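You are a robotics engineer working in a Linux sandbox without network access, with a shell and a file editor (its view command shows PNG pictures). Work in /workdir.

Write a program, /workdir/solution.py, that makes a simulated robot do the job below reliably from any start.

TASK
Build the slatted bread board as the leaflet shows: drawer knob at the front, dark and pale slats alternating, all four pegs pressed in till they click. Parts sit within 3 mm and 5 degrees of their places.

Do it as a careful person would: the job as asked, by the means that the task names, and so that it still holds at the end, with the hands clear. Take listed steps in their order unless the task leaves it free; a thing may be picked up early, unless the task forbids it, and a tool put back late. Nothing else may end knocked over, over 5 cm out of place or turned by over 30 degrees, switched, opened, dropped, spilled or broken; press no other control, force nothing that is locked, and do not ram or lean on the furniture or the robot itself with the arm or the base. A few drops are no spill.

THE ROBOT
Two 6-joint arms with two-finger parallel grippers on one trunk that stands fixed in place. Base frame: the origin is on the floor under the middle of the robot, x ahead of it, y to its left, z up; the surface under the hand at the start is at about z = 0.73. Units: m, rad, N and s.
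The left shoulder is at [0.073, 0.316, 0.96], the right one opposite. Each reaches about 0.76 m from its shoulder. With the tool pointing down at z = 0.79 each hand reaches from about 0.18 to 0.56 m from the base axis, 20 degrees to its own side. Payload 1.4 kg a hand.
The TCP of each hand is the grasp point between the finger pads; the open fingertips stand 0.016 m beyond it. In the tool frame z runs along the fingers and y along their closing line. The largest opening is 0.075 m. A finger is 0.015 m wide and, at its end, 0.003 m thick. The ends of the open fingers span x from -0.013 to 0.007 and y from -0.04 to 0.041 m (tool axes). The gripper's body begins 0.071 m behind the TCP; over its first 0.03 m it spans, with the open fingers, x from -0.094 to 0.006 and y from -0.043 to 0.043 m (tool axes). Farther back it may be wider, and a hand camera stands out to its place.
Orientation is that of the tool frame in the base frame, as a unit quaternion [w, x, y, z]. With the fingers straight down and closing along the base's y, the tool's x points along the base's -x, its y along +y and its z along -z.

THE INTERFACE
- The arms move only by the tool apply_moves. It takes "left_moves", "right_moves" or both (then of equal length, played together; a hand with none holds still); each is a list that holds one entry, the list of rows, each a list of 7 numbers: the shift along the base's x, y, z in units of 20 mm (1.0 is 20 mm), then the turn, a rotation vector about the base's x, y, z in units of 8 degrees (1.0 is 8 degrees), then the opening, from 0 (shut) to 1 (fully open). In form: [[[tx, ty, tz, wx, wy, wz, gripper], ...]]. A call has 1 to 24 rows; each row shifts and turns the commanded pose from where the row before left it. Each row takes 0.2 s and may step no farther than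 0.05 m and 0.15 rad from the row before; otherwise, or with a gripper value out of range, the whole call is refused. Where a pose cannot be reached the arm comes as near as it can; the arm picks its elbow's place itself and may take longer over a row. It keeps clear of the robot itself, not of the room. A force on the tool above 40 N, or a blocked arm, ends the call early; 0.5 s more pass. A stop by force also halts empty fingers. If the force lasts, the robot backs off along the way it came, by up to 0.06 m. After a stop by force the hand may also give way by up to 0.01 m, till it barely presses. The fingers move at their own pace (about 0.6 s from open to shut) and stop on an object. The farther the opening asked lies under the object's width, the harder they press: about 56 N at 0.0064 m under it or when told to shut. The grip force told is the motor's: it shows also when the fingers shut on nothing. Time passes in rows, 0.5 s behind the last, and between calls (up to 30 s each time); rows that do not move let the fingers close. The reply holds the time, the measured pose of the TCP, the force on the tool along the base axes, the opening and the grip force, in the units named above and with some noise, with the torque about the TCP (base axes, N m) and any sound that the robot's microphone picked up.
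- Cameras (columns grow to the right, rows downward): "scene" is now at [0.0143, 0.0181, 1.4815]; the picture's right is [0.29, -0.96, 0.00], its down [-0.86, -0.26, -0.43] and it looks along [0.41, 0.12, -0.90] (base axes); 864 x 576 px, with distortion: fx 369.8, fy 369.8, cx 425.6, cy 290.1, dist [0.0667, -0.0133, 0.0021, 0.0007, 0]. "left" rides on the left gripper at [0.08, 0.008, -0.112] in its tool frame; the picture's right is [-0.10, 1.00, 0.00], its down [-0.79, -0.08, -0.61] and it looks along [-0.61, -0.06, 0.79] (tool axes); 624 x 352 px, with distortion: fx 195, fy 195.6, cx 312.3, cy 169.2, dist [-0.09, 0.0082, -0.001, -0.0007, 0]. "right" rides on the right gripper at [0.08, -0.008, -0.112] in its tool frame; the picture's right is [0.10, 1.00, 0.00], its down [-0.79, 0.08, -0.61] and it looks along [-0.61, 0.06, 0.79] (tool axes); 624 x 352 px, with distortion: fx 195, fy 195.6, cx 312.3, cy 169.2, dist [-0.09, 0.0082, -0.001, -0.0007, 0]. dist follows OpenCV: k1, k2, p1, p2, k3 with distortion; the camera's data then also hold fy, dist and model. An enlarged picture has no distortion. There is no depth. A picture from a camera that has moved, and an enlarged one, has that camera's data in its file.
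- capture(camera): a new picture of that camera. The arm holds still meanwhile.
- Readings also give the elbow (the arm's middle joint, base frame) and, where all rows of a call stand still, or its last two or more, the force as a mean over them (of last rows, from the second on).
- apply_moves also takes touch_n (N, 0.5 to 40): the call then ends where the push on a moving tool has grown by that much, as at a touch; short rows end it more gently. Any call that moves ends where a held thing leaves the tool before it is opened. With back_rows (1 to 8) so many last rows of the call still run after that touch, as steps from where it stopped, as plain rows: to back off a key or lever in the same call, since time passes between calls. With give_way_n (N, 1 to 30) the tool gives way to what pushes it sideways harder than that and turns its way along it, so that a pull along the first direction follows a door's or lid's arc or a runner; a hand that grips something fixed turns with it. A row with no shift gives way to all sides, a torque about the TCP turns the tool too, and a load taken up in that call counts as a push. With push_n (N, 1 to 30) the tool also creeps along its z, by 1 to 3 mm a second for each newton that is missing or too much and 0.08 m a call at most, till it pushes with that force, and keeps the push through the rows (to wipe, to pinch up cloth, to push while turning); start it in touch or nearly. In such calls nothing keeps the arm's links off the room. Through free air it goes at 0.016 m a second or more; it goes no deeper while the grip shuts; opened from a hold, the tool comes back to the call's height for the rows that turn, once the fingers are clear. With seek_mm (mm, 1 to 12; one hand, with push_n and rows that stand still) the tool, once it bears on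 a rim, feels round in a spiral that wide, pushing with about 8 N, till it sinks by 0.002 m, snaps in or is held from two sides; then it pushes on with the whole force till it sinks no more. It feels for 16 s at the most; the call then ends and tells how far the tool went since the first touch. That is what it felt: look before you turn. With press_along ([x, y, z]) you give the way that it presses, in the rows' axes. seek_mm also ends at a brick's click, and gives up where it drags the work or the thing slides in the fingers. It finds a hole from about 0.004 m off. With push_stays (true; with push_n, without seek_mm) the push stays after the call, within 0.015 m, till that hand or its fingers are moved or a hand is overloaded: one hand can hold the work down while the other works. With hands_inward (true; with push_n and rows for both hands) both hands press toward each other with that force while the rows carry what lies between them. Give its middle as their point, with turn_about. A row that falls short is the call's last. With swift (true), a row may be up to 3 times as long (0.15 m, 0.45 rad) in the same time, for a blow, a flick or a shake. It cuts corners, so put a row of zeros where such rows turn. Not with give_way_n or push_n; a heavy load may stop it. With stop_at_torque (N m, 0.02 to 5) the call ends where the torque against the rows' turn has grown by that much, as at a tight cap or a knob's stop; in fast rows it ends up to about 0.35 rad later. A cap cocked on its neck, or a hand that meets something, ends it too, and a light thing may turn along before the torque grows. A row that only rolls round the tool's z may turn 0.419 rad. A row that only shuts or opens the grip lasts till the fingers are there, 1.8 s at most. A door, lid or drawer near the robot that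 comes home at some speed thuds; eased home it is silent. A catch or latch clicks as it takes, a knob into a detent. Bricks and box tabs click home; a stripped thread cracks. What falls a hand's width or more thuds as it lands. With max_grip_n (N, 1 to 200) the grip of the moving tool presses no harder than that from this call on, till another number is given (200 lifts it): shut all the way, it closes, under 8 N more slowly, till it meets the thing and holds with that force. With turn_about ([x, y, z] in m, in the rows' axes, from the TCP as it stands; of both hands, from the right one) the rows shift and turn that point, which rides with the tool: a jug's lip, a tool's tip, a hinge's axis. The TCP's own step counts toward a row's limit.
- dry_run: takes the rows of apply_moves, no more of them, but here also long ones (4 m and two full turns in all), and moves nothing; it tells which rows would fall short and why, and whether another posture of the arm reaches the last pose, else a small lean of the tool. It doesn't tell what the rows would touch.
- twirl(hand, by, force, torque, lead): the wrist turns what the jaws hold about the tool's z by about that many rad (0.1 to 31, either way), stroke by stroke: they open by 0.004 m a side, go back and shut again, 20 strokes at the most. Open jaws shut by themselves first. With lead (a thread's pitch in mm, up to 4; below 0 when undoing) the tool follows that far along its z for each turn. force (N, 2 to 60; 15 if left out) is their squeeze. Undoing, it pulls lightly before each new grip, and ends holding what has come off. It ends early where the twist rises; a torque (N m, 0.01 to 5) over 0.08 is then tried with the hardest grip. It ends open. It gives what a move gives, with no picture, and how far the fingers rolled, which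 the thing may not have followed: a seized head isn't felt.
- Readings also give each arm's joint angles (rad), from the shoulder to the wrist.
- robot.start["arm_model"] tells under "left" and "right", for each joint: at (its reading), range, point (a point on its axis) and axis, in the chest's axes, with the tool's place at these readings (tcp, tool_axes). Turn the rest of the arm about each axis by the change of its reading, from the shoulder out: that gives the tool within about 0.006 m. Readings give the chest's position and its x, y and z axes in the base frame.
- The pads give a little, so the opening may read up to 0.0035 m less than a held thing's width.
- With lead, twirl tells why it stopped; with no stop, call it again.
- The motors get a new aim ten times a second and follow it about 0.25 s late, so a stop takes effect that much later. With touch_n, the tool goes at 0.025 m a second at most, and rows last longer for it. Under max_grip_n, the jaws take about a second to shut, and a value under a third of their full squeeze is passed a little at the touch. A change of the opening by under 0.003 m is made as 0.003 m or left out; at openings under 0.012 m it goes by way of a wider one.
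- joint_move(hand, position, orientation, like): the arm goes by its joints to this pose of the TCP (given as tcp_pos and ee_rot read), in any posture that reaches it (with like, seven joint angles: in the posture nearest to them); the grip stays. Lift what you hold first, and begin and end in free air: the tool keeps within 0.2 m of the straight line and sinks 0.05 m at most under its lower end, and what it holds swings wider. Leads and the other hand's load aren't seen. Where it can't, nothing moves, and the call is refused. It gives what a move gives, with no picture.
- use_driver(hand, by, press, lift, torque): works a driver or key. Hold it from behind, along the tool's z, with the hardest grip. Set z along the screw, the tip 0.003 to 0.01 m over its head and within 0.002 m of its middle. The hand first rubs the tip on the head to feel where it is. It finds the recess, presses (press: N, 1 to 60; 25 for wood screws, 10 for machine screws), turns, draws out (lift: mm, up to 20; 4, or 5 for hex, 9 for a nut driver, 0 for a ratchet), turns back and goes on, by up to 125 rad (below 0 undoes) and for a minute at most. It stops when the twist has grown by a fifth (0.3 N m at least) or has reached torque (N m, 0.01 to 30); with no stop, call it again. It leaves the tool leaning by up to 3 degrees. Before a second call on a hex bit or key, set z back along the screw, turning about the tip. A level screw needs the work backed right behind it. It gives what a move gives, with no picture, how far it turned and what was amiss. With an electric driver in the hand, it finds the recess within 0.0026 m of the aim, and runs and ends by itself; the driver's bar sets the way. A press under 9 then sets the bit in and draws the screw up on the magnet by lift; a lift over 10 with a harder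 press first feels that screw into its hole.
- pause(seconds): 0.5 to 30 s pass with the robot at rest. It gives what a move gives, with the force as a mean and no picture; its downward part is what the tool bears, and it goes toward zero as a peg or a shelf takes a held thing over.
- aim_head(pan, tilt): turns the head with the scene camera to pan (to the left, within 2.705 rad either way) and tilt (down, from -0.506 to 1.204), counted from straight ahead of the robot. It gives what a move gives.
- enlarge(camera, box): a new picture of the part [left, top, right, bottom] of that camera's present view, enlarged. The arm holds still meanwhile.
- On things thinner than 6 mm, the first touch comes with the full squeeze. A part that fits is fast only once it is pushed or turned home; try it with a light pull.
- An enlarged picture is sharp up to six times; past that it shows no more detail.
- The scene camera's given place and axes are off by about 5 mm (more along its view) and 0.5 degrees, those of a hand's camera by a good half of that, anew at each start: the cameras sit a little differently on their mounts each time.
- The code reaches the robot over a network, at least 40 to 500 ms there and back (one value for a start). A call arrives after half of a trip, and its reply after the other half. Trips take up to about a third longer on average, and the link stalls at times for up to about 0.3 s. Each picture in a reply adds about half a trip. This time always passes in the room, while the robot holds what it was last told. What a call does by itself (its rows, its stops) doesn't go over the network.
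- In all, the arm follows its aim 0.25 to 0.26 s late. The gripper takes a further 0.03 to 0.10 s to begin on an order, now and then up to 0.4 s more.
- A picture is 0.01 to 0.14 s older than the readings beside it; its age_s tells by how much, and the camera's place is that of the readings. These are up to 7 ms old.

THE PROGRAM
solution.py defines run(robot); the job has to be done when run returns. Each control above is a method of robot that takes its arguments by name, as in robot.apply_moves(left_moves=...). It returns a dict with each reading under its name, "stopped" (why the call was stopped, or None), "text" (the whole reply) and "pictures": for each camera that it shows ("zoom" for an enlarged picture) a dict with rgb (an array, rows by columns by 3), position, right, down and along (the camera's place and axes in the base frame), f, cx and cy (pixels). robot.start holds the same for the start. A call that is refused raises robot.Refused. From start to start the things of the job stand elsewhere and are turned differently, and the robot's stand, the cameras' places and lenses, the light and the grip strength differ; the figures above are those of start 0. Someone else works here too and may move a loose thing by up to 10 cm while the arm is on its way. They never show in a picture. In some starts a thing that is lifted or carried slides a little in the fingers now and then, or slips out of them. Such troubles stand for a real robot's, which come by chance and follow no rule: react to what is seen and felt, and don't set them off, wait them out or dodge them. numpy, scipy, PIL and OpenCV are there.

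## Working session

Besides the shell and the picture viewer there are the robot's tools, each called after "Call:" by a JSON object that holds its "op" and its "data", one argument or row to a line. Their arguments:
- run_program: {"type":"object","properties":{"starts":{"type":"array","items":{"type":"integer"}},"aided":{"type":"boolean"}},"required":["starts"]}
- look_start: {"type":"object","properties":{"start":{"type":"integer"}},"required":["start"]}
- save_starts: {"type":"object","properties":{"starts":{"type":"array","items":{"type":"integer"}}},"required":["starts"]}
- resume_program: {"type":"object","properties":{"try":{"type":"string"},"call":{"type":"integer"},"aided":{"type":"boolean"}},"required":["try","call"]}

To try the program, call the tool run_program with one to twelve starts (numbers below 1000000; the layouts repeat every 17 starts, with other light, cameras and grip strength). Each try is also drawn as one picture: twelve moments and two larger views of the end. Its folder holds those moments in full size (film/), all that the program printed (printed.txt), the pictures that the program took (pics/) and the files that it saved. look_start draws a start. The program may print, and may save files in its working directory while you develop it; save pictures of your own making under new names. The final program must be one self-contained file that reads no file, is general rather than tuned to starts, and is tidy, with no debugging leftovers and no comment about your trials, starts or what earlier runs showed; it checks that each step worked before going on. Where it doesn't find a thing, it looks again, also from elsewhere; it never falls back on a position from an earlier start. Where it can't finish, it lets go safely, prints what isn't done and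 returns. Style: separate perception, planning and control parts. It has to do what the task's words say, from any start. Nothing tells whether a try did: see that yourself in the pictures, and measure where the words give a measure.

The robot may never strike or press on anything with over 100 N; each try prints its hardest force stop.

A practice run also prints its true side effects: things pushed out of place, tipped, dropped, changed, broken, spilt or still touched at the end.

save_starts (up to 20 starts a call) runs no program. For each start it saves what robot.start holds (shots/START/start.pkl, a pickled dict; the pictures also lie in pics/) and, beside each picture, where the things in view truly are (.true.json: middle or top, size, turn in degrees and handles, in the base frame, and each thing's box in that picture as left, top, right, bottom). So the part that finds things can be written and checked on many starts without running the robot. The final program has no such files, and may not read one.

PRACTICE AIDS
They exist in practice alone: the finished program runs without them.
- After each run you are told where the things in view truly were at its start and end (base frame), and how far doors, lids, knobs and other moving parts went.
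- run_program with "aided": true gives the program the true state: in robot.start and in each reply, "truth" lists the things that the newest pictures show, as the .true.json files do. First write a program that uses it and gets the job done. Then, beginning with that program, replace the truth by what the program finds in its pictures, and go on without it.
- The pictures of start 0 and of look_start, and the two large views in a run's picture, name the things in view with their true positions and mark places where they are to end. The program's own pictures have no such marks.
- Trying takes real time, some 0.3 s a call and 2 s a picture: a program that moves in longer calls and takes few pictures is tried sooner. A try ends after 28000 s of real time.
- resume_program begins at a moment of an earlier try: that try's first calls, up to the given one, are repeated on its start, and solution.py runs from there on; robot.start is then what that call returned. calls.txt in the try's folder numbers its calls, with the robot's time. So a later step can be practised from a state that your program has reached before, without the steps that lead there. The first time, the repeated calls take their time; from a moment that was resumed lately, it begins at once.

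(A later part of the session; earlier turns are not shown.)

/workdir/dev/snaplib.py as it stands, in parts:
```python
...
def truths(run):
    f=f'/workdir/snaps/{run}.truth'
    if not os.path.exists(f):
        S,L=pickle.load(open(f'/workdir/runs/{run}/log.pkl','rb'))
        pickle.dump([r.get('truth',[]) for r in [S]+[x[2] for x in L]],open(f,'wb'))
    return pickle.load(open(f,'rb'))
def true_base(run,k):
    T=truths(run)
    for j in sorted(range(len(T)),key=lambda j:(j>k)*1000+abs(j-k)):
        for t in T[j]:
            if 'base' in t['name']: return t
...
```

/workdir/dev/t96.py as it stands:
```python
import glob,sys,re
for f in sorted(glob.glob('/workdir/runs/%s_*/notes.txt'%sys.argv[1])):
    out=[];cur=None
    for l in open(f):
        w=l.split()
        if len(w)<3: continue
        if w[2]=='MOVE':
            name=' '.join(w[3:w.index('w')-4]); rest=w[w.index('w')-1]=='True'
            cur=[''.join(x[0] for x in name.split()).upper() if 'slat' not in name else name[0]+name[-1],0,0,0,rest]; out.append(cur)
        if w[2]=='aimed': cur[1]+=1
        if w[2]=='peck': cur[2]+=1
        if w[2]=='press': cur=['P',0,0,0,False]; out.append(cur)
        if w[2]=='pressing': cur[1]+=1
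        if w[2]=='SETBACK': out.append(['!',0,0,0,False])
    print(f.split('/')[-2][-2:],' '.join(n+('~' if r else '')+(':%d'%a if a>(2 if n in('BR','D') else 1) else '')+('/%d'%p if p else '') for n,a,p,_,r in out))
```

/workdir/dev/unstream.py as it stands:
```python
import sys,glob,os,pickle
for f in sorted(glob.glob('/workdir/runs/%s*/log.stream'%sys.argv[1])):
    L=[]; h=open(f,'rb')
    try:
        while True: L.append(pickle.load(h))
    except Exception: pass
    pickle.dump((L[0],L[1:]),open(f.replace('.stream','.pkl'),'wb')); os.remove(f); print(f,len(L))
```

Call:
{"op": "run_program", "data": {
  "starts": [120,121,122,123,124,125,127,129,130,131,133,134],
  "aided": true
}}

```text
start 120: the program ran to its end; ended at 956 s after 640 calls; force stops 0; side effects: none; picture: runs/017_start120/film.png
truly, at the start (base frame, m): bread board base middle [0.452, 0.078, 0.741], turned -86.0 degrees; notched rail middle [0.262, 0.076, 0.747], turned 162.0 degrees; notched rail middle [0.361, -0.154, 0.755], turned -92.0 degrees; back rail middle [0.548, 0.42, 0.755], turned -90.0 degrees; crumb drawer middle [0.357, -0.286, 0.755], turned -92.0 degrees; dark slat middle [0.258, 0.42, 0.752], turned -90.0 degrees; pale slat middle [0.422, 0.42, 0.752], turned -90.0 degrees; dark slat middle [0.299, 0.42, 0.752], turned -90.0 degrees; pale slat middle [0.34, 0.42, 0.752], turned -90.0 degrees; dark slat middle [0.381, 0.42, 0.752], turned -90.0 degrees; pale slat middle [0.504, 0.42, 0.752], turned -90.0 degrees; dark slat middle [0.463, 0.42, 0.752], turned -90.0 degrees; keeper strip middle [0.506, -0.22, 0.75], turned -2.0 degrees; keeper strip middle [0.556, -0.221, 0.75], turned -2.0 degrees; locking peg middle [0.28, 0.26,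 0.769], turned -90.0 degrees; locking peg middle [0.35, 0.26, 0.769], turned -90.0 degrees
truly, at the end (base frame, m): bread board base middle [0.391, 0.075, 0.741], turned -89.0 degrees; notched rail middle [0.393, -0.013, 0.761], turned 91.0 degrees; notched rail middle [0.39, 0.163, 0.761], turned -89.0 degrees; back rail middle [0.494, 0.077, 0.761], turned 91.0 degrees; crumb drawer middle [0.374, 0.076, 0.761], turned -89.0 degrees; dark slat middle [0.47, 0.076, 0.772], turned 91.0 degrees; pale slat middle [0.391, 0.074, 0.772], turned 91.0 degrees; dark slat middle [0.417, 0.076, 0.772], turned 91.0 degrees; pale slat middle [0.443, 0.076, 0.772], turned 91.0 degrees; dark slat middle [0.365, 0.074, 0.772], turned 91.0 degrees; pale slat middle [0.339, 0.073, 0.772], turned -89.0 degrees; dark slat middle [0.313, 0.073, 0.772], turned -89.0 degrees; keeper strip middle [0.393, -0.013, 0.782], turned 91.0 degrees; keeper strip middle [0.389, 0.162, 0.782], turned 91.0 degrees; locking peg middle [0.491, -0.011, 0.768], turned -49.0 degrees; locking peg middle [0.488, 0.165, 0.768], turned -88.0 degrees
done 17 clicked 4 real 2830 MB 199

start 121: the program ran to its end; ended at 1058 s after 636 calls; force stops 0; side effects: none; picture: runs/017_start121/film.png
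truly, at the start (base frame, m): bread board base middle [0.447, 0.026, 0.741], turned -90.0 degrees; notched rail middle [0.348, -0.138, 0.755], turned -90.0 degrees; notched rail middle [0.332, -0.212, 0.755], turned -90.0 degrees; back rail middle [0.548, 0.37, 0.755], turned -90.0 degrees; crumb drawer middle [0.332, -0.344, 0.755], turned -90.0 degrees; dark slat middle [0.258, 0.37, 0.752], turned -90.0 degrees; pale slat middle [0.422, 0.37, 0.752], turned -90.0 degrees; dark slat middle [0.299, 0.37, 0.752], turned -90.0 degrees; pale slat middle [0.34, 0.37, 0.752], turned -90.0 degrees; dark slat middle [0.381, 0.37, 0.752], turned -90.0 degrees; pale slat middle [0.504, 0.37, 0.752], turned -90.0 degrees; dark slat middle [0.463, 0.37, 0.752], turned -90.0 degrees; keeper strip middle [0.478, -0.274, 0.75], turned 0.0 degrees; keeper strip middle [0.528, -0.273, 0.75], turned 0.0 degrees; locking peg middle [0.262, 0.207, 0.744], turned -62.0 degrees; locking peg middle [0.35, 0.21, 0.769], turned -90.0 degrees
truly, at the end (base frame, m): bread board base middle [0.393, 0.023, 0.741], turned -89.0 degrees; notched rail middle [0.395, -0.065, 0.761], turned 91.0 degrees; notched rail middle [0.39, 0.111, 0.761], turned -89.0 degrees; back rail middle [0.495, 0.025, 0.761], turned 92.0 degrees; crumb drawer middle [0.373, 0.024, 0.761], turned -88.0 degrees; dark slat middle [0.419, 0.024, 0.772], turned 91.0 degrees; pale slat middle [0.393, 0.022, 0.772], turned -89.0 degrees; dark slat middle [0.471, 0.025, 0.772], turned 91.0 degrees; pale slat middle [0.445, 0.024, 0.772], turned -89.0 degrees; dark slat middle [0.367, 0.022, 0.772], turned -89.0 degrees; pale slat middle [0.341, 0.022, 0.772], turned -89.0 degrees; dark slat middle [0.315, 0.022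, 0.772], turned -88.0 degrees; keeper strip middle [0.394, -0.065, 0.782], turned -89.0 degrees; keeper strip middle [0.391, 0.111, 0.782], turned -89.0 degrees; locking peg middle [0.297, -0.067, 0.768], turned 58.0 degrees; locking peg middle [0.493, -0.063, 0.768], turned -179.0 degrees
done 17 clicked 4 real 2958 MB 206

start 122: the program ran to its end; ended at 1139 s after 631 calls; force stops 0; side effects: none; picture: runs/017_start122/film.png
truly, at the start (base frame, m): bread board base middle [0.499, 0.033, 0.741], turned -92.0 degrees; notched rail middle [0.322, 0.014, 0.747], turned -164.0 degrees; notched rail middle [0.397, -0.228, 0.755], turned 91.0 degrees; back rail middle [0.598, 0.37, 0.755], turned -90.0 degrees; crumb drawer middle [0.402, -0.349, 0.755], turned -91.0 degrees; dark slat middle [0.308, 0.37, 0.752], turned -90.0 degrees; pale slat middle [0.472, 0.37, 0.752], turned -90.0 degrees; dark slat middle [0.349, 0.37, 0.752], turned -90.0 degrees; pale slat middle [0.39, 0.37, 0.752], turned -90.0 degrees; dark slat middle [0.431, 0.37, 0.752], turned -90.0 degrees; pale slat middle [0.554, 0.37, 0.752], turned -90.0 degrees; dark slat middle [0.513, 0.37, 0.752], turned -90.0 degrees; keeper strip middle [0.55, -0.281, 0.75], turned -1.0 degrees; keeper strip middle [0.6, -0.282, 0.75], turned -1.0 degrees; locking peg middle [0.33, 0.21, 0.769], turned -90.0 degrees; locking peg middle [0.4, 0.21, 0.769], turned -90.0 degrees
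truly, at the end (base frame, m): bread board base middle [0.389, 0.022, 0.741], turned -89.0 degrees; notched rail middle [0.39, -0.067, 0.761], turned 91.0 degrees; notched rail middle [0.388, 0.11, 0.761], turned -89.0 degrees; back rail middle [0.491, 0.023, 0.761], turned 91.0 degrees; crumb drawer middle [0.371, 0.021, 0.761], turned -89.0 degrees; dark slat middle [0.467, 0.023, 0.772], turned 91.0 degrees; pale slat middle [0.389, 0.021, 0.772], turned -89.0 degrees; dark slat middle [0.415, 0.023, 0.772], turned -89.0 degrees; pale slat middle [0.441, 0.022, 0.772], turned -89.0 degrees; dark slat middle [0.363, 0.022, 0.772], turned -89.0 degrees; pale slat middle [0.337, 0.022, 0.772], turned -89.0 degrees; dark slat middle [0.311, 0.022, 0.772], turned -89.0 degrees; keeper strip middle [0.39, -0.067, 0.782], turned 90.0 degrees; keeper strip middle [0.388, 0.11, 0.782], turned 90.0 degrees; locking peg middle [0.488, -0.066, 0.768], turned 179.0 degrees; locking peg middle [0.486, 0.11, 0.768], turned -170.0 degrees
done 17 clicked 4 real 3000 MB 201

start 123: the program ran to its end; ended at 1006 s after 661 calls; force stops 0; side effects: none; picture: runs/017_start123/film.png
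truly, at the start (base frame, m): bread board base middle [0.502, 0.183, 0.741], turned -89.0 degrees; notched rail middle [0.289, 0.087, 0.753], turned 3.0 degrees; notched rail middle [0.401, -0.052, 0.755], turned -91.0 degrees; back rail middle [0.598, 0.52, 0.755], turned -90.0 degrees; crumb drawer middle [0.377, -0.19, 0.755], turned -70.0 degrees; dark slat middle [0.308, 0.52, 0.752], turned -90.0 degrees; pale slat middle [0.478, 0.568, 0.751], turned -95.0 degrees; dark slat middle [0.349, 0.52, 0.752], turned -90.0 degrees; pale slat middle [0.39, 0.52, 0.752], turned -90.0 degrees; dark slat middle [0.431, 0.52, 0.752], turned -90.0 degrees; pale slat middle [0.554, 0.52, 0.752], turned -90.0 degrees; dark slat middle [0.513, 0.52, 0.752], turned -90.0 degrees; keeper strip middle [0.546, -0.117, 0.75], turned -1.0 degrees; keeper strip middle [0.596, -0.118, 0.75], turned -1.0 degrees; locking peg middle [0.33, 0.36, 0.769], turned -90.0 degrees; locking peg middle [0.4, 0.36, 0.769], turned -90.0 degrees
truly, at the end (base frame, m): bread board base middle [0.407, 0.178, 0.741], turned -90.0 degrees; notched rail middle [0.408, 0.09, 0.761], turned 90.0 degrees; notched rail middle [0.407, 0.267, 0.761], turned -90.0 degrees; back rail middle [0.51, 0.178, 0.761], turned 90.0 degrees; crumb drawer middle [0.39, 0.179, 0.761], turned -89.0 degrees; dark slat middle [0.485, 0.178, 0.772], turned -90.0 degrees; pale slat middle [0.407, 0.179, 0.772], turned 90.0 degrees; dark slat middle [0.433, 0.179, 0.772], turned -90.0 degrees; pale slat middle [0.46, 0.179, 0.772], turned -90.0 degrees; dark slat middle [0.382, 0.179, 0.772], turned -90.0 degrees; pale slat middle [0.355, 0.179, 0.772], turned -90.0 degrees; dark slat middle [0.33, 0.178, 0.772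], turned -90.0 degrees; keeper strip middle [0.408, 0.09, 0.782], turned -90.0 degrees; keeper strip middle [0.407, 0.266, 0.782], turned -90.0 degrees; locking peg middle [0.506, 0.091, 0.768], turned -171.0 degrees; locking peg middle [0.505, 0.267, 0.768], turned -122.0 degrees
done 17 clicked 4 real 2968 MB 194

start 124: the program ran to its end; ended at 973 s after 673 calls; force stops 0; side effects: none; picture: runs/017_start124/film.png
truly, at the start (base frame, m): bread board base middle [0.482, 0.036, 0.741], turned -89.0 degrees; notched rail middle [0.383, -0.166, 0.755], turned -86.0 degrees; notched rail middle [0.388, -0.231, 0.755], turned -86.0 degrees; back rail middle [0.598, 0.37, 0.755], turned -90.0 degrees; crumb drawer middle [0.386, -0.355, 0.755], turned 91.0 degrees; dark slat middle [0.308, 0.37, 0.752], turned -90.0 degrees; pale slat middle [0.472, 0.37, 0.752], turned -90.0 degrees; dark slat middle [0.349, 0.37, 0.752], turned -90.0 degrees; pale slat middle [0.39, 0.37, 0.752], turned -90.0 degrees; dark slat middle [0.431, 0.37, 0.752], turned -90.0 degrees; pale slat middle [0.554, 0.37, 0.752], turned -90.0 degrees; dark slat middle [0.513, 0.37, 0.752], turned -90.0 degrees; keeper strip middle [0.538, -0.282, 0.75], turned 4.0 degrees; keeper strip middle [0.588, -0.278, 0.75], turned 4.0 degrees; locking peg middle [0.33, 0.21, 0.769], turned -90.0 degrees; locking peg middle [0.4, 0.21, 0.769], turned -90.0 degrees
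truly, at the end (base frame, m): bread board base middle [0.396, 0.015, 0.741], turned -86.0 degrees; notched rail middle [0.402, -0.072, 0.761], turned 94.0 degrees; notched rail middle [0.39, 0.104, 0.761], turned -86.0 degrees; back rail middle [0.499, 0.022, 0.761], turned 94.0 degrees; crumb drawer middle [0.379, 0.014, 0.761], turned -86.0 degrees; dark slat middle [0.474, 0.021, 0.772], turned 94.0 degrees; pale slat middle [0.396, 0.016, 0.772], turned -86.0 degrees; dark slat middle [0.422, 0.018, 0.772], turned -86.0 degrees; pale slat middle [0.449, 0.02, 0.772], turned -86.0 degrees; dark slat middle [0.371, 0.015, 0.772], turned -86.0 degrees; pale slat middle [0.344, 0.013, 0.772], turned -86.0 degrees; dark slat middle [0.318, 0.011, 0.772], turned -86.0 degrees; keeper strip middle [0.402, -0.073, 0.782], turned -86.0 degrees; keeper strip middle [0.391, 0.103, 0.782], turned 94.0 degrees; locking peg middle [0.5, -0.066, 0.768], turned -180.0 degrees; locking peg middle [0.488, 0.11, 0.77], turned -76.0 degrees
done 17 clicked 4 real 2729 MB 203

start 125: the program ran to its end; ended at 970 s after 661 calls; force stops 0; side effects: none; picture: runs/017_start125/film.png
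truly, at the start (base frame, m): bread board base middle [0.49, 0.01, 0.741], turned -92.0 degrees; notched rail middle [0.324, -0.049, 0.752], turned -179.0 degrees; notched rail middle [0.401, -0.221, 0.755], turned -94.0 degrees; back rail middle [0.598, 0.37, 0.755], turned -90.0 degrees; crumb drawer middle [0.391, -0.353, 0.755], turned -94.0 degrees; dark slat middle [0.308, 0.37, 0.752], turned -90.0 degrees; pale slat middle [0.472, 0.37, 0.752], turned -90.0 degrees; dark slat middle [0.349, 0.37, 0.752], turned -90.0 degrees; pale slat middle [0.39, 0.37, 0.752], turned -90.0 degrees; dark slat middle [0.431, 0.37, 0.752], turned -90.0 degrees; pale slat middle [0.554, 0.37, 0.752], turned -90.0 degrees; dark slat middle [0.513, 0.37, 0.752], turned -90.0 degrees; keeper strip middle [0.542, -0.294, 0.75], turned -4.0 degrees; keeper strip middle [0.592, -0.297, 0.75], turned -4.0 degrees; locking peg middle [0.33, 0.21, 0.769], turned -90.0 degrees; locking peg middle [0.4, 0.21, 0.769], turned -90.0 degrees
truly, at the end (base frame, m): bread board base middle [0.398, 0.019, 0.741], turned -90.0 degrees; notched rail middle [0.398, 0.108, 0.761], turned -90.0 degrees; notched rail middle [0.398, -0.069, 0.761], turned 90.0 degrees; back rail middle [0.501, 0.019, 0.761], turned 90.0 degrees; crumb drawer middle [0.38, 0.02, 0.761], turned -90.0 degrees; dark slat middle [0.476, 0.02, 0.772], turned 90.0 degrees; pale slat middle [0.399, 0.02, 0.772], turned -90.0 degrees; dark slat middle [0.424, 0.02, 0.772], turned 90.0 degrees; pale slat middle [0.45, 0.02, 0.772], turned 90.0 degrees; dark slat middle [0.372, 0.021, 0.772], turned -90.0 degrees; pale slat middle [0.346, 0.02, 0.772], turned -90.0 degrees; dark slat middle [0.32, 0.021, 0.772], turned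 -90.0 degrees; keeper strip middle [0.398, -0.068, 0.782], turned 90.0 degrees; keeper strip middle [0.398, 0.108, 0.782], turned 90.0 degrees; locking peg middle [0.496, -0.069, 0.768], turned 179.0 degrees; locking peg middle [0.497, 0.107, 0.768], turned -160.0 degrees
done 17 clicked 4 real 2787 MB 204

start 127: the program ran to its end; ended at 915 s after 653 calls; force stops 0; side effects: none; picture: runs/017_start127/film.png
truly, at the start (base frame, m): bread board base middle [0.436, 0.058, 0.741], turned -88.0 degrees; notched rail middle [0.259, 0.01, 0.752], turned 1.0 degrees; notched rail middle [0.354, -0.172, 0.755], turned -95.0 degrees; back rail middle [0.548, 0.42, 0.755], turned -90.0 degrees; crumb drawer middle [0.343, -0.303, 0.755], turned -95.0 degrees; dark slat middle [0.258, 0.42, 0.752], turned -90.0 degrees; pale slat middle [0.422, 0.42, 0.752], turned -90.0 degrees; dark slat middle [0.299, 0.42, 0.752], turned -90.0 degrees; pale slat middle [0.34, 0.42, 0.752], turned -90.0 degrees; dark slat middle [0.381, 0.42, 0.752], turned -90.0 degrees; pale slat middle [0.504, 0.42, 0.752], turned -90.0 degrees; dark slat middle [0.463, 0.42, 0.752], turned -90.0 degrees; keeper strip middle [0.495, -0.245, 0.75], turned -5.0 degrees; keeper strip middle [0.545, -0.249, 0.75], turned -5.0 degrees; locking peg middle [0.28, 0.26, 0.769], turned -90.0 degrees; locking peg middle [0.35, 0.26, 0.769], turned -90.0 degrees
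truly, at the end (base frame, m): bread board base middle [0.401, 0.065, 0.741], turned -91.0 degrees; notched rail middle [0.4, -0.023, 0.761], turned 89.0 degrees; notched rail middle [0.403, 0.153, 0.761], turned -91.0 degrees; back rail middle [0.504, 0.063, 0.761], turned 89.0 degrees; crumb drawer middle [0.384, 0.067, 0.761], turned -91.0 degrees; dark slat middle [0.479, 0.064, 0.772], turned 89.0 degrees; pale slat middle [0.402, 0.066, 0.772], turned -91.0 degrees; dark slat middle [0.428, 0.064, 0.772], turned 89.0 degrees; pale slat middle [0.453, 0.065, 0.772], turned 89.0 degrees; dark slat middle [0.376, 0.066, 0.772], turned 89.0 degrees; pale slat middle [0.35, 0.065, 0.772], turned -91.0 degrees; dark slat middle [0.324, 0.067, 0.772], turned -91.0 degrees; keeper strip middle [0.399, -0.023, 0.782], turned 89.0 degrees; keeper strip middle [0.403, 0.153, 0.782], turned 89.0 degrees; locking peg middle [0.498, -0.025, 0.768], turned -61.0 degrees; locking peg middle [0.501, 0.151, 0.768], turned -161.0 degrees
done 17 clicked 4 real 2710 MB 203

start 129: the program ran to its end; ended at 980 s after 680 calls; force stops 0; side effects: none; picture: runs/017_start129/film.png
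truly, at the start (base frame, m): bread board base middle [0.489, 0.031, 0.741], turned -92.0 degrees; notched rail middle [0.378, -0.142, 0.755], turned -90.0 degrees; notched rail middle [0.377, -0.208, 0.755], turned -90.0 degrees; back rail middle [0.598, 0.37, 0.755], turned -90.0 degrees; crumb drawer middle [0.377, -0.34, 0.755], turned -90.0 degrees; dark slat middle [0.308, 0.37, 0.752], turned -90.0 degrees; pale slat middle [0.472, 0.37, 0.752], turned -90.0 degrees; dark slat middle [0.349, 0.37, 0.752], turned -90.0 degrees; pale slat middle [0.39, 0.37, 0.752], turned -90.0 degrees; dark slat middle [0.431, 0.37, 0.752], turned -90.0 degrees; pale slat middle [0.554, 0.37, 0.752], turned -90.0 degrees; dark slat middle [0.513, 0.37, 0.752], turned -90.0 degrees; keeper strip middle [0.523, -0.27, 0.75], turned 0.0 degrees; keeper strip middle [0.573, -0.27, 0.75], turned 0.0 degrees; locking peg middle [0.352, 0.191, 0.744], turned -83.0 degrees; locking peg middle [0.397, 0.195, 0.744], turned -10.0 degrees
truly, at the end (base frame, m): bread board base middle [0.403, 0.027, 0.741], turned -89.0 degrees; notched rail middle [0.404, -0.061, 0.761], turned 91.0 degrees; notched rail middle [0.401, 0.115, 0.761], turned -89.0 degrees; back rail middle [0.504, 0.029, 0.761], turned 91.0 degrees; crumb drawer middle [0.384, 0.028, 0.761], turned -89.0 degrees; dark slat middle [0.48, 0.029, 0.772], turned 91.0 degrees; pale slat middle [0.403, 0.028, 0.772], turned -89.0 degrees; dark slat middle [0.429, 0.028, 0.772], turned -89.0 degrees; pale slat middle [0.455, 0.029, 0.772], turned -89.0 degrees; dark slat middle [0.377, 0.027, 0.772], turned -89.0 degrees; pale slat middle [0.35, 0.026, 0.772], turned -89.0 degrees; dark slat middle [0.324, 0.026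, 0.772], turned -89.0 degrees; keeper strip middle [0.404, -0.061, 0.782], turned 91.0 degrees; keeper strip middle [0.401, 0.115, 0.783], turned -89.0 degrees; locking peg middle [0.499, 0.117, 0.768], turned -118.0 degrees; locking peg middle [0.306, -0.063, 0.768], turned 53.0 degrees
done 17 clicked 4 real 2814 MB 204

start 130: the program ran to its end; ended at 912 s after 618 calls; force stops 0; side effects: none; picture: runs/017_start130/film.png
truly, at the start (base frame, m): bread board base middle [0.453, -0.024, 0.741], turned -93.0 degrees; notched rail middle [0.323, -0.205, 0.755], turned -90.0 degrees; notched rail middle [0.323, -0.271, 0.755], turned -90.0 degrees; back rail middle [0.548, 0.32, 0.755], turned -90.0 degrees; crumb drawer middle [0.317, -0.397, 0.755], turned 92.0 degrees; dark slat middle [0.258, 0.32, 0.752], turned -90.0 degrees; pale slat middle [0.422, 0.32, 0.752], turned -90.0 degrees; dark slat middle [0.299, 0.32, 0.752], turned -90.0 degrees; pale slat middle [0.34, 0.32, 0.752], turned -90.0 degrees; dark slat middle [0.381, 0.32, 0.752], turned -90.0 degrees; pale slat middle [0.504, 0.32, 0.752], turned -90.0 degrees; dark slat middle [0.463, 0.32, 0.752], turned -90.0 degrees; keeper strip middle [0.47, -0.332, 0.75], turned 0.0 degrees; keeper strip middle [0.52, -0.332, 0.75], turned 0.0 degrees; locking peg middle [0.28, 0.16, 0.769], turned -90.0 degrees; locking peg middle [0.35, 0.16, 0.769], turned -90.0 degrees
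truly, at the end (base frame, m): bread board base middle [0.41, -0.03, 0.741], turned -91.0 degrees; notched rail middle [0.412, 0.057, 0.761], turned -91.0 degrees; notched rail middle [0.407, -0.119, 0.761], turned 89.0 degrees; back rail middle [0.512, -0.033, 0.761], turned 89.0 degrees; crumb drawer middle [0.392, -0.031, 0.761], turned -92.0 degrees; dark slat middle [0.436, -0.031, 0.772], turned 89.0 degrees; pale slat middle [0.41, -0.031, 0.772], turned -91.0 degrees; dark slat middle [0.487, -0.032, 0.772], turned 89.0 degrees; pale slat middle [0.462, -0.032, 0.772], turned -91.0 degrees; dark slat middle [0.384, -0.03, 0.772], turned -91.0 degrees; pale slat middle [0.358, -0.03, 0.772], turned -91.0 degrees; dark slat middle [0.332, -0.029, 0.772], turned -92.0 degrees; keeper strip middle [0.407, -0.118, 0.782], turned -91.0 degrees; keeper strip middle [0.411, 0.058, 0.782], turned 89.0 degrees; locking peg middle [0.51, 0.055, 0.768], turned -72.0 degrees; locking peg middle [0.505, -0.121, 0.768], turned -93.0 degrees
done 17 clicked 4 real 2646 MB 201

start 131: the program ran to its end; ended at 964 s after 721 calls; force stops 0; side effects: none; picture: runs/017_start131/film.png
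truly, at the start (base frame, m): bread board base middle [0.46, 0.079, 0.741], turned -94.0 degrees; notched rail middle [0.329, -0.098, 0.755], turned -90.0 degrees; notched rail middle [0.329, -0.164, 0.755], turned -90.0 degrees; back rail middle [0.548, 0.42, 0.755], turned -90.0 degrees; crumb drawer middle [0.328, -0.296, 0.755], turned -90.0 degrees; dark slat middle [0.258, 0.42, 0.752], turned -90.0 degrees; pale slat middle [0.422, 0.42, 0.752], turned -90.0 degrees; dark slat middle [0.299, 0.42, 0.752], turned -90.0 degrees; pale slat middle [0.34, 0.42, 0.752], turned -90.0 degrees; dark slat middle [0.381, 0.42, 0.752], turned -90.0 degrees; pale slat middle [0.504, 0.42, 0.752], turned -90.0 degrees; dark slat middle [0.463, 0.42, 0.752], turned -90.0 degrees; keeper strip middle [0.474, -0.226, 0.75], turned 0.0 degrees; keeper strip middle [0.524, -0.226, 0.75], turned 0.0 degrees; locking peg middle [0.28, 0.26, 0.769], turned -90.0 degrees; locking peg middle [0.359, 0.28, 0.744], turned 136.0 degrees
truly, at the end (base frame, m): bread board base middle [0.396, 0.073, 0.741], turned -89.0 degrees; notched rail middle [0.395, 0.161, 0.761], turned -89.0 degrees; notched rail middle [0.396, -0.015, 0.761], turned 91.0 degrees; back rail middle [0.497, 0.074, 0.761], turned 91.0 degrees; crumb drawer middle [0.377, 0.073, 0.761], turned -89.0 degrees; dark slat middle [0.474, 0.075, 0.772], turned 90.0 degrees; pale slat middle [0.396, 0.073, 0.772], turned -89.0 degrees; dark slat middle [0.422, 0.074, 0.772], turned 91.0 degrees; pale slat middle [0.448, 0.074, 0.772], turned 91.0 degrees; dark slat middle [0.37, 0.072, 0.772], turned 91.0 degrees; pale slat middle [0.343, 0.072, 0.772], turned -89.0 degrees; dark slat middle [0.318, 0.072, 0.772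], turned -89.0 degrees; keeper strip middle [0.396, -0.015, 0.782], turned -89.0 degrees; keeper strip middle [0.394, 0.161, 0.782], turned 91.0 degrees; locking peg middle [0.495, -0.014, 0.768], turned -180.0 degrees; locking peg middle [0.297, 0.16, 0.768], turned 89.0 degrees
done 17 clicked 4 real 3065 MB 206

start 133: the program ran to its end; ended at 915 s after 616 calls; force stops 0; side effects: none; picture: runs/017_start133/film.png
truly, at the start (base frame, m): bread board base middle [0.448, 0.069, 0.741], turned -94.0 degrees; notched rail middle [0.354, -0.09, 0.755], turned -91.0 degrees; notched rail middle [0.352, -0.156, 0.755], turned -91.0 degrees; back rail middle [0.546, 0.425, 0.755], turned -91.0 degrees; crumb drawer middle [0.349, -0.288, 0.755], turned -91.0 degrees; dark slat middle [0.256, 0.431, 0.752], turned -91.0 degrees; pale slat middle [0.42, 0.428, 0.752], turned -91.0 degrees; dark slat middle [0.297, 0.43, 0.752], turned -91.0 degrees; pale slat middle [0.338, 0.429, 0.752], turned -91.0 degrees; dark slat middle [0.379, 0.429, 0.752], turned -91.0 degrees; pale slat middle [0.502, 0.426, 0.752], turned -91.0 degrees; dark slat middle [0.461, 0.427, 0.752], turned -91.0 degrees; keeper strip middle [0.497, -0.221, 0.75], turned -1.0 degrees; keeper strip middle [0.547, -0.222, 0.75], turned -1.0 degrees; locking peg middle [0.275, 0.27, 0.769], turned -91.0 degrees; locking peg middle [0.345, 0.269, 0.769], turned -91.0 degrees
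truly, at the end (base frame, m): bread board base middle [0.401, 0.078, 0.741], turned -89.0 degrees; notched rail middle [0.4, 0.167, 0.761], turned -89.0 degrees; notched rail middle [0.402, -0.01, 0.761], turned 91.0 degrees; back rail middle [0.503, 0.079, 0.761], turned 91.0 degrees; crumb drawer middle [0.383, 0.077, 0.761], turned -89.0 degrees; dark slat middle [0.479, 0.08, 0.772], turned 91.0 degrees; pale slat middle [0.401, 0.078, 0.772], turned 91.0 degrees; dark slat middle [0.427, 0.078, 0.772], turned 91.0 degrees; pale slat middle [0.453, 0.08, 0.772], turned 91.0 degrees; dark slat middle [0.375, 0.078, 0.772], turned 91.0 degrees; pale slat middle [0.349, 0.079, 0.772], turned -89.0 degrees; dark slat middle [0.323, 0.078, 0.772], turned 91.0 degrees; keeper strip middle [0.402, -0.01, 0.782], turned -89.0 degrees; keeper strip middle [0.4, 0.166, 0.782], turned 91.0 degrees; locking peg middle [0.5, -0.008, 0.768], turned -40.0 degrees; locking peg middle [0.498, 0.168, 0.768], turned -100.0 degrees
done 17 clicked 4 real 2628 MB 202

start 134: the program ran to its end; ended at 1174 s after 735 calls; force stops 0; side effects: none; picture: runs/017_start134/film.png
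truly, at the start (base frame, m): bread board base middle [0.45, 0.031, 0.741], turned -92.0 degrees; notched rail middle [0.333, -0.147, 0.755], turned -92.0 degrees; notched rail middle [0.331, -0.213, 0.755], turned -92.0 degrees; back rail middle [0.546, 0.381, 0.755], turned -89.0 degrees; crumb drawer middle [0.327, -0.345, 0.755], turned -92.0 degrees; dark slat middle [0.256, 0.376, 0.752], turned -89.0 degrees; pale slat middle [0.42, 0.379, 0.752], turned -89.0 degrees; dark slat middle [0.297, 0.377, 0.752], turned -89.0 degrees; pale slat middle [0.338, 0.377, 0.752], turned -89.0 degrees; dark slat middle [0.379, 0.378, 0.752], turned -89.0 degrees; pale slat middle [0.502, 0.38, 0.752], turned -89.0 degrees; dark slat middle [0.461, 0.379, 0.752], turned -89.0 degrees; keeper strip middle [0.475, -0.28, 0.75], turned -2.0 degrees; keeper strip middle [0.525, -0.281, 0.75], turned -2.0 degrees; locking peg middle [0.281, 0.238, 0.744], turned -176.0 degrees; locking peg middle [0.351, 0.218, 0.769], turned -89.0 degrees
truly, at the end (base frame, m): bread board base middle [0.396, 0.027, 0.741], turned -88.0 degrees; notched rail middle [0.399, -0.061, 0.761], turned 92.0 degrees; notched rail middle [0.393, 0.115, 0.761], turned -88.0 degrees; back rail middle [0.498, 0.03, 0.761], turned 92.0 degrees; crumb drawer middle [0.378, 0.027, 0.761], turned -88.0 degrees; dark slat middle [0.422, 0.028, 0.772], turned 92.0 degrees; pale slat middle [0.396, 0.027, 0.772], turned -88.0 degrees; dark slat middle [0.474, 0.03, 0.772], turned 92.0 degrees; pale slat middle [0.448, 0.028, 0.772], turned 92.0 degrees; dark slat middle [0.37, 0.026, 0.772], turned -88.0 degrees; pale slat middle [0.344, 0.025, 0.772], turned -88.0 degrees; dark slat middle [0.318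, 0.024, 0.772], turned -88.0 degrees; keeper strip middle [0.399, -0.061, 0.782], turned 92.0 degrees; keeper strip middle [0.393, 0.115, 0.782], turned -88.0 degrees; locking peg middle [0.301, -0.064, 0.768], turned 84.0 degrees; locking peg middle [0.497, -0.058, 0.768], turned -177.0 degrees
done 17 clicked 4 real 3377 MB 204
```

```bash
cd /workdir && python3 dev/unstream.py 017 >/dev/null; grep -H "SETBACK\|STOP\|pivoted\|blocked" runs/017_*/notes.txt | cut -c10-170; cd dev; python3 t96.py 017; grep -n "press\|SOUND" ../runs/017_start124/notes.txt | cut -c1-170; cat ../runs/017_start124/printed.txt | tail -5; ls ../runs/017_start124
```

```text
start120/notes.txt:241 374 SETBACK a part isn't in its place
start120/notes.txt:265 411 pivoted [2.1 0.2 5.8 0.7 0.2 3.5]
start122/notes.txt:281 532 pivoted [ 0.9 -0.1  9.3 -0.3 -0.2  1.8]
start123/notes.txt:295 472 pivoted [ 0.7 -0.4  6.6 -0.3 -0.4 -1.7]
start123/notes.txt:308 493 pivoted [ 1.3 -1.   7.4 -0.5 -1.  -1.3]
start123/notes.txt:322 517 pivoted [-0.7  0.4 -0.9 -1.5  0.4 11. ]
start123/notes.txt:323 519 SETBACK the pale didn't go in
start124/notes.txt:382 580 STOP stopped in row 6 (right hand): the held thing left the tool; the commanded pose is now the
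start124/notes.txt:382 580 SETBACK the keeper slipped out of the fingers
start124/notes.txt:414 628 STOP stopped in row 5 (right hand): the held thing left the tool; the commanded pose is now the
start124/notes.txt:414 628 SETBACK the keeper slipped out of the fingers
start125/notes.txt:210 308 STOP stopped in row 5 (left hand): the held thing left the tool; the commanded pose is now the 
start125/notes.txt:210 308 SETBACK the dark slipped out of the fingers
start125/notes.txt:352 538 pivoted [ 0.1  0.3  7.6 -0.3  0.3  3.9]
start127/notes.txt:219 303 pivoted [-1.4 -1.1  6.8 -2.1 -1.1  9.4]
start129/notes.txt:25 39 STOP stopped in row 6 (right hand): the held thing left the tool; the commanded pose is now the
start129/notes.txt:25 39 SETBACK the rail slipped out of the fingers
start129/notes.txt:124 180 SETBACK a part isn't in its place
start129/notes.txt:236 333 pivoted [-1.2  0.6  9.2 -1.4  0.6 10.9]
start130/notes.txt:396 610 blocked 10.80
start131/notes.txt:202 276 pivoted [ 1.8  0.3  8.   1.2  0.5 -0.6]
start134/notes.txt:215 339 pivoted [-2.2 -0.7  7.9 -3.4 -0.7 10.5]
start134/notes.txt:228 358 pivoted [-0.  -1.6 -0.5 -1.1 -1.5  7.6]
start134/notes.txt:264 425 pivoted [ 4.1 -2.3 14.1  4.7 -2.3 11.8]
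start134/notes.txt:278 446 pivoted [ 0.8 -2.5  3.7  0.6 -2.5  9. ]
start134/notes.txt:313 505 pivoted [1.1 1.1 5.4 0.4 1.1 3.7]
start134/notes.txt:393 645 pivoted [ 0.5 -0.   7.   0.  -0.   3.8]
start134/notes.txt:457 752 STOP stopped in row 6 (right hand): the held thing left the tool; the commanded pose is now the
start134/notes.txt:457 752 SETBACK the keeper slipped out of the fingers
20 RR LR BR D d7 d5 d3 d1 ! d7:2 p6 p4 p2 RK LK~ LK BRP/2 BLP/2 FRP/2 FLP~ FLP/2 P:3 P:4 P:4 P:5
21 RR~ LR RR~ RR BR D d7 d5 d3:2 d1 p6 p4 p2 RK LK BRP/2 BLP/2 FRP~ FRP/2 FLP~ FLP/1 P:4 P:4 P:4 P:6
22 RR LR~ LR BR D d7 d5 d3 d1 p6:2 p4 p2 RK LK~ LK BRP/2 BLP/2 FRP/2 FLP/2 P:4 P:4 P:4 P:5
23 LR RR BR D d7 d5 d3 d1 p6 p4:4 ! p4 p2 RK LK~ LK BRP/2 BLP/2 FRP/2 FLP/2 P:4 P:4 P:6 P:7
24 RR~ RR LR~ LR BR D d7 d5 d3 d1 p6 p4 p2:2 RK LK~ ! LK~ LK ! LK BRP/2 BLP/2 FRP/1 FLP~ FLP/2 P:4 P:3 P:4 P:6
25 LR RR~ RR BR D d7 d5 ! d5 d3 d1 p6 p4 p2:2 RK LK~ LK BRP/2 BLP/2 FRP/2 FLP~ FLP/1 P:4 P:4 P:4 P:5
27 LR RR:4 BR D d7:2 d5 d3 d1 p6 p4 p2 RK LK~ LK BRP/2 BLP/2 FRP/2 FLP/2 P:4 P:4 P:4 P:5
29 RR~ ! RR~ RR LR ! LR BR D d7:2 d5 d3 d1 p6 p4 p2 RK LK BRP/2 BLP~ BLP/2 FRP~ FRP/1 FLP~ FLP/2 P:4 P:4 P:4 P:5
30 RR~ LR RR~ RR BR D d7 d5 d3 d1 p6 p4 p2 RK LK BRP:2/2 BLP/2 FRP/1 FLP~ FLP/2 P:4 P:4 P:6 P:4
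31 RR~ LR~ RR LR BR D d7:2 d5 d3 d1 p6 p4 p2 RK LK~ LK BRP/2 BLP/2 FRP/2 FLP~ FLP:2/11 P:3 P:4 P:4 P:6
33 RR~ RR LR BR D d7 d5 d3 d1 p6 p4 p2 RK LK~ LK BRP/2 BLP/2 FRP/2 FLP/2 P:4 P:4 P:4 P:7
34 RR~ LR RR~ RR BR:3 D d7:3 d5:3 d3:2 d1 p6 p4:2 p2 RK LK ! LK BRP/2 BLP/2 FRP~ FRP/2 FLP~ FLP/2 P:3 P:4 P:4 P:5
453:606 875 press right [ 0.5  0.9  0.9  1.  -0.  -0. ]
454:608 878 pressing 12 felt [3.2 2.5 3.2] seen [3.3 3.5 2.9] aside [0. 0.] [3.5 1.8 4.9]
455:610 881 pressing 17 felt [-4.7 -3.8  0.4] seen [-3.6  0.2  1.2] aside [-5.  -5.3] [ 3.1  2.9 12.4]
456:612 882 pressing 20 felt [-4.2 -5.9 -2. ] seen [-3.1 -1.3  0.3] aside [ 0.3 -5.6] [ 0.5  1.6 17.2]
457:614 884 pressing 20 felt [ -2.9  -6.1 -11. ] seen [ -1.3  -1.1 -10. ] aside [ 5.  -3.7] [-0.5 -0.9 10.8]
458:615 886 SOUND snap
461:623 904 press left [-0.4  0.8  0.9  1.3  0.3  1.5]
462:625 907 pressing 12 felt [ 0.3 -0.6  2.5] seen [ 0.4 -0.5  2.8] aside [0. 0.] [-0.9  1.4  4.8]
463:627 909 pressing 17 felt [-2.5  1.2 -1.5] seen [-1.5  1.   0.3] aside [-0.5  0.8] [-2.8  0.7 10.2]
464:629 910 pressing 20 felt [ -2.4   0.4 -10.3] seen [-1.5  0.6 -8.8] aside [ 1.7 -0.8] [-0.8 -1.   8.5]
465:630 912 SOUND snap
468:637 925 press left [-1.   0.8  1.1  1.3 -0.3 -1.5]
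469:639 928 pressing 12 felt [-0.  -0.2  3. ] seen [ 0.2 -0.7  2.8] aside [0. 0.] [-0.2  0.8  3.8]
470:641 930 pressing 17 felt [-0.5  3.   0.7] seen [-1.5  1.2  1.7] aside [-0.3  1.1] [-0.2 -1.5 11.3]
471:643 932 pressing 20 felt [-0.7  2.8 -5.7] seen [-1.2  0.8 -4.5] aside [ 2.  -0.7] [-1.2  2.7  9.2]
472:645 933 pressing 20 felt [  0.9   2.2 -14. ] seen [  0.1   0.7 -13.1] aside [ 3.9 -2. ] [-0.4 -0.1  9.4]
473:646 935 SOUND snap
476:655 950 press left [-0.7  0.3  1.9  1.   0.3  1.6]
477:657 953 pressing 12 felt [ 0.3 -0.5  1.6] seen [1.1 0.4 2.1] aside [0. 0.] [ 0.8 -0.4  6.6]
478:659 955 pressing 17 felt [-1.3  1.6 -0.2] seen [-0.   2.2  0.9] aside [-1.6 -0.7] [ 0.   0.7 10.5]
479:661 956 pressing 20 felt [-2.8 -0.2 -4. ] seen [-1.2  0.4 -3.2] aside [-1.6 -3.9] [1.8 0.6 8. ]
480:663 958 pressing 20 felt [-1.9  0.2 -9.1] seen [-0.6  0.4 -8. ] aside [ 0.2 -4.5] [-0.4  1.1  8.3]
481:665 960 pressing 22 felt [ -1.3   0.5 -13.6] seen [ -0.2   0.6 -12.6] aside [ 1.1 -5. ] [0.6 0.6 8.8]
482:667 962 pressing 22 felt [ -1.3   0.4 -18.2] seen [  0.1   0.5 -17.3] aside [ 1.4 -5.9] [1.  0.6 8.7]
483:668 964 SOUND snap
done 17 clicked 4 real 2729 MB 203
calls.txt
film
film.png
log.pkl
notes.txt
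pics
printed.txt
solution.py
```

View /workdir/runs/017_start124/film.png

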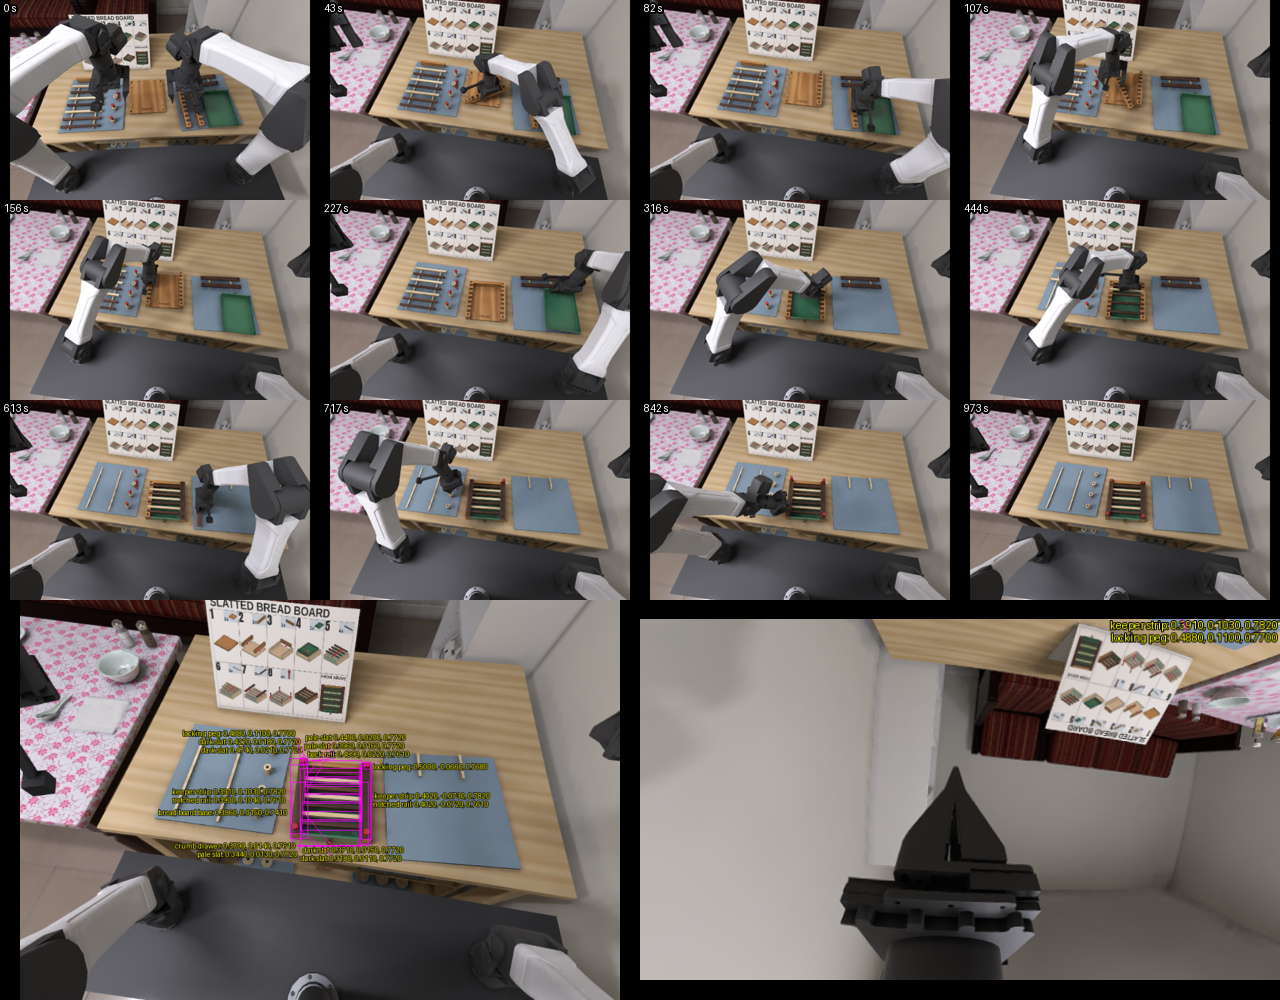

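```bash
cd /workdir/dev && cat > t103.py <<'EOF'
from snaplib import *
for d in sorted(glob.glob('/workdir/runs/%s*'%sys.argv[1])):
    run=os.path.basename(d)
    if not os.path.exists(d+'/log.pkl'): continue
    T=truths(run); notes=open(d+'/notes.txt').read().split('\n')
    snapsk=[int(l.split()[0]) for l in notes if 'SOUND snap' in l or 'SOUND click' in l]
    if not snapsk: continue
    B=true_base(run,len(T)-1); hist={}
    for k in range(snapsk[0]-8,len(T)):
        for t in T[k]:
            if 'peg' in t['name']:
                c=np.array(t['centre'])-B['centre']; key=('B' if c[0]>0 else 'F')+('L' if c[1]>0 else 'R')
                h=hist.setdefault(key,[]); z=int(round(t['centre'][2]*1000))
                if not h or h[-1][1]!=z: h.append((k,z))
    print(run,snapsk,{k:v[-2:] for k,v in hist.items()})
EOF
python3 t103.py 017; python3 t103.py 016;  python3 t103.py 015
```

```text
017_start120 [580, 598, 617, 636] {'BR': [(578, 780), (580, 768)], 'BL': [(596, 773), (598, 768)]}
017_start121 [577, 595, 611, 632] {'FR': [(609, 776), (611, 768)], 'BR': [(575, 775), (577, 768)]}
017_start122 [570, 588, 606, 627] {'BR': [(568, 772), (570, 768)], 'BL': [(586, 771), (588, 768)]}
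017_start123 [596, 613, 633, 657] {'BR': [(594, 772), (596, 768)], 'BL': [(611, 774), (613, 768)]}
017_start124 [615, 630, 646, 668] {'BR': [(615, 769), (616, 768)], 'BL': [(628, 780), (630, 770)]}
017_start125 [600, 619, 636, 656] {'BR': [(598, 774), (600, 768)], 'BL': [(618, 770), (619, 768)]}
017_start127 [592, 612, 630, 649] {'BR': [(590, 772), (592, 768)], 'BL': [(610, 774), (612, 768)]}
017_start129 [622, 641, 658, 676] {'BL': [(639, 771), (641, 768)], 'FR': [(656, 773), (658, 768)]}
017_start130 [556, 575, 596, 614] {'BL': [(573, 772), (575, 768)], 'BR': [(554, 771), (556, 768)]}
017_start131 [661, 679, 697, 717] {'BR': [(659, 779), (661, 768)], 'FL': [(715, 771), (717, 768)]}
017_start133 [556, 573, 589, 612] {'BR': [(554, 772), (556, 768)], 'BL': [(571, 774), (573, 768)]}
017_start134 [676, 696, 713, 731] {'FR': [(712, 772), (713, 768)], 'BR': [(674, 780), (676, 768)]}
016_start102 [610, 627, 648, 670] {'BR': [(608, 773), (610, 768)], 'BL': [(625, 775), (627, 768)]}
016_start103 [624, 640, 658, 680] {'BR': [(622, 781), (624, 768)], 'BL': [(638, 774), (640, 768)]}
016_start105 [676, 694, 710, 729] {'BR': [(674, 772), (676, 768)], 'BL': [(692, 771), (694, 768)]}
016_start108 [609, 626, 644, 662] {'BR': [(607, 781), (609, 768)], 'BL': [(624, 777), (626, 768)]}
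016_start109 [611, 630, 650, 677] {'BR': [(609, 775), (611, 768)], 'FR': [(648, 770), (650, 768)]}
016_start110 [543, 561, 577, 599] {'BR': [(541, 772), (543, 768)], 'BL': [(559, 771), (561, 768)]}
016_start111 [566, 583, 602, 623] {'BR': [(565, 775), (566, 768)], 'BL': [(581, 770), (583, 768)]}
016_start114 [577, 596, 615, 635] {'BR': [(575, 770), (577, 768)], 'FL': [(633, 772), (635, 768)]}
016_start115 [573, 590, 611, 628] {'BR': [(571, 772), (573, 768)], 'BL': [(588, 772), (590, 768)]}
016_start116 [599, 618, 639, 659] {'BR': [(597, 779), (599, 768)], 'BL': [(616, 775), (618, 768)]}
016_start118 [669, 688, 708, 727] {'BR': [(667, 779), (669, 768)], 'BL': [(686, 772), (688, 768)]}
015_start68 [594, 612, 632, 655] {'BR': [(592, 773), (594, 768)], 'BL': [(610, 774), (612, 768)]}
015_start69 [791, 809, 829, 850] {'BR': [(791, 769), (792, 768)], 'BL': [(807, 771), (809, 768)]}
015_start70 [583, 600, 616, 637] {'FR': [(614, 772), (616, 768)], 'BR': [(582, 776), (583, 768)]}
015_start71 [547, 565, 582, 601] {'BR': [(545, 781), (547, 769)], 'BL': [(563, 770), (565, 768)]}
015_start72 [576, 596, 614, 639] {'BR': [(574, 772), (576, 768)], 'BL': [(594, 772), (596, 768)]}
015_start73 [600, 619, 636, 657] {'BR': [(599, 770), (600, 768)], 'BL': [(617, 771), (619, 768)]}
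015_start76 [623, 641, 659, 682] {'BR': [(621, 781), (623, 769)], 'BL': [(639, 771), (641, 768)]}
015_start79 [596, 615, 635, 651] {'BL': [(613, 773), (615, 768)], 'BR': [(594, 771), (596, 768)]}
015_start81 [663, 681, 702, 718] {'BR': [(661, 773), (663, 768)], 'BL': [(679, 771), (681, 768)]}
015_start83 [588, 606, 624, 642] {'FR': [(622, 774), (624, 768)], 'BR': [(586, 779), (588, 768)]}
015_start84 [664, 680, 699, 720] {'BR': [(662, 772), (664, 768)], 'BL': [(678, 773), (680, 768)]}
```

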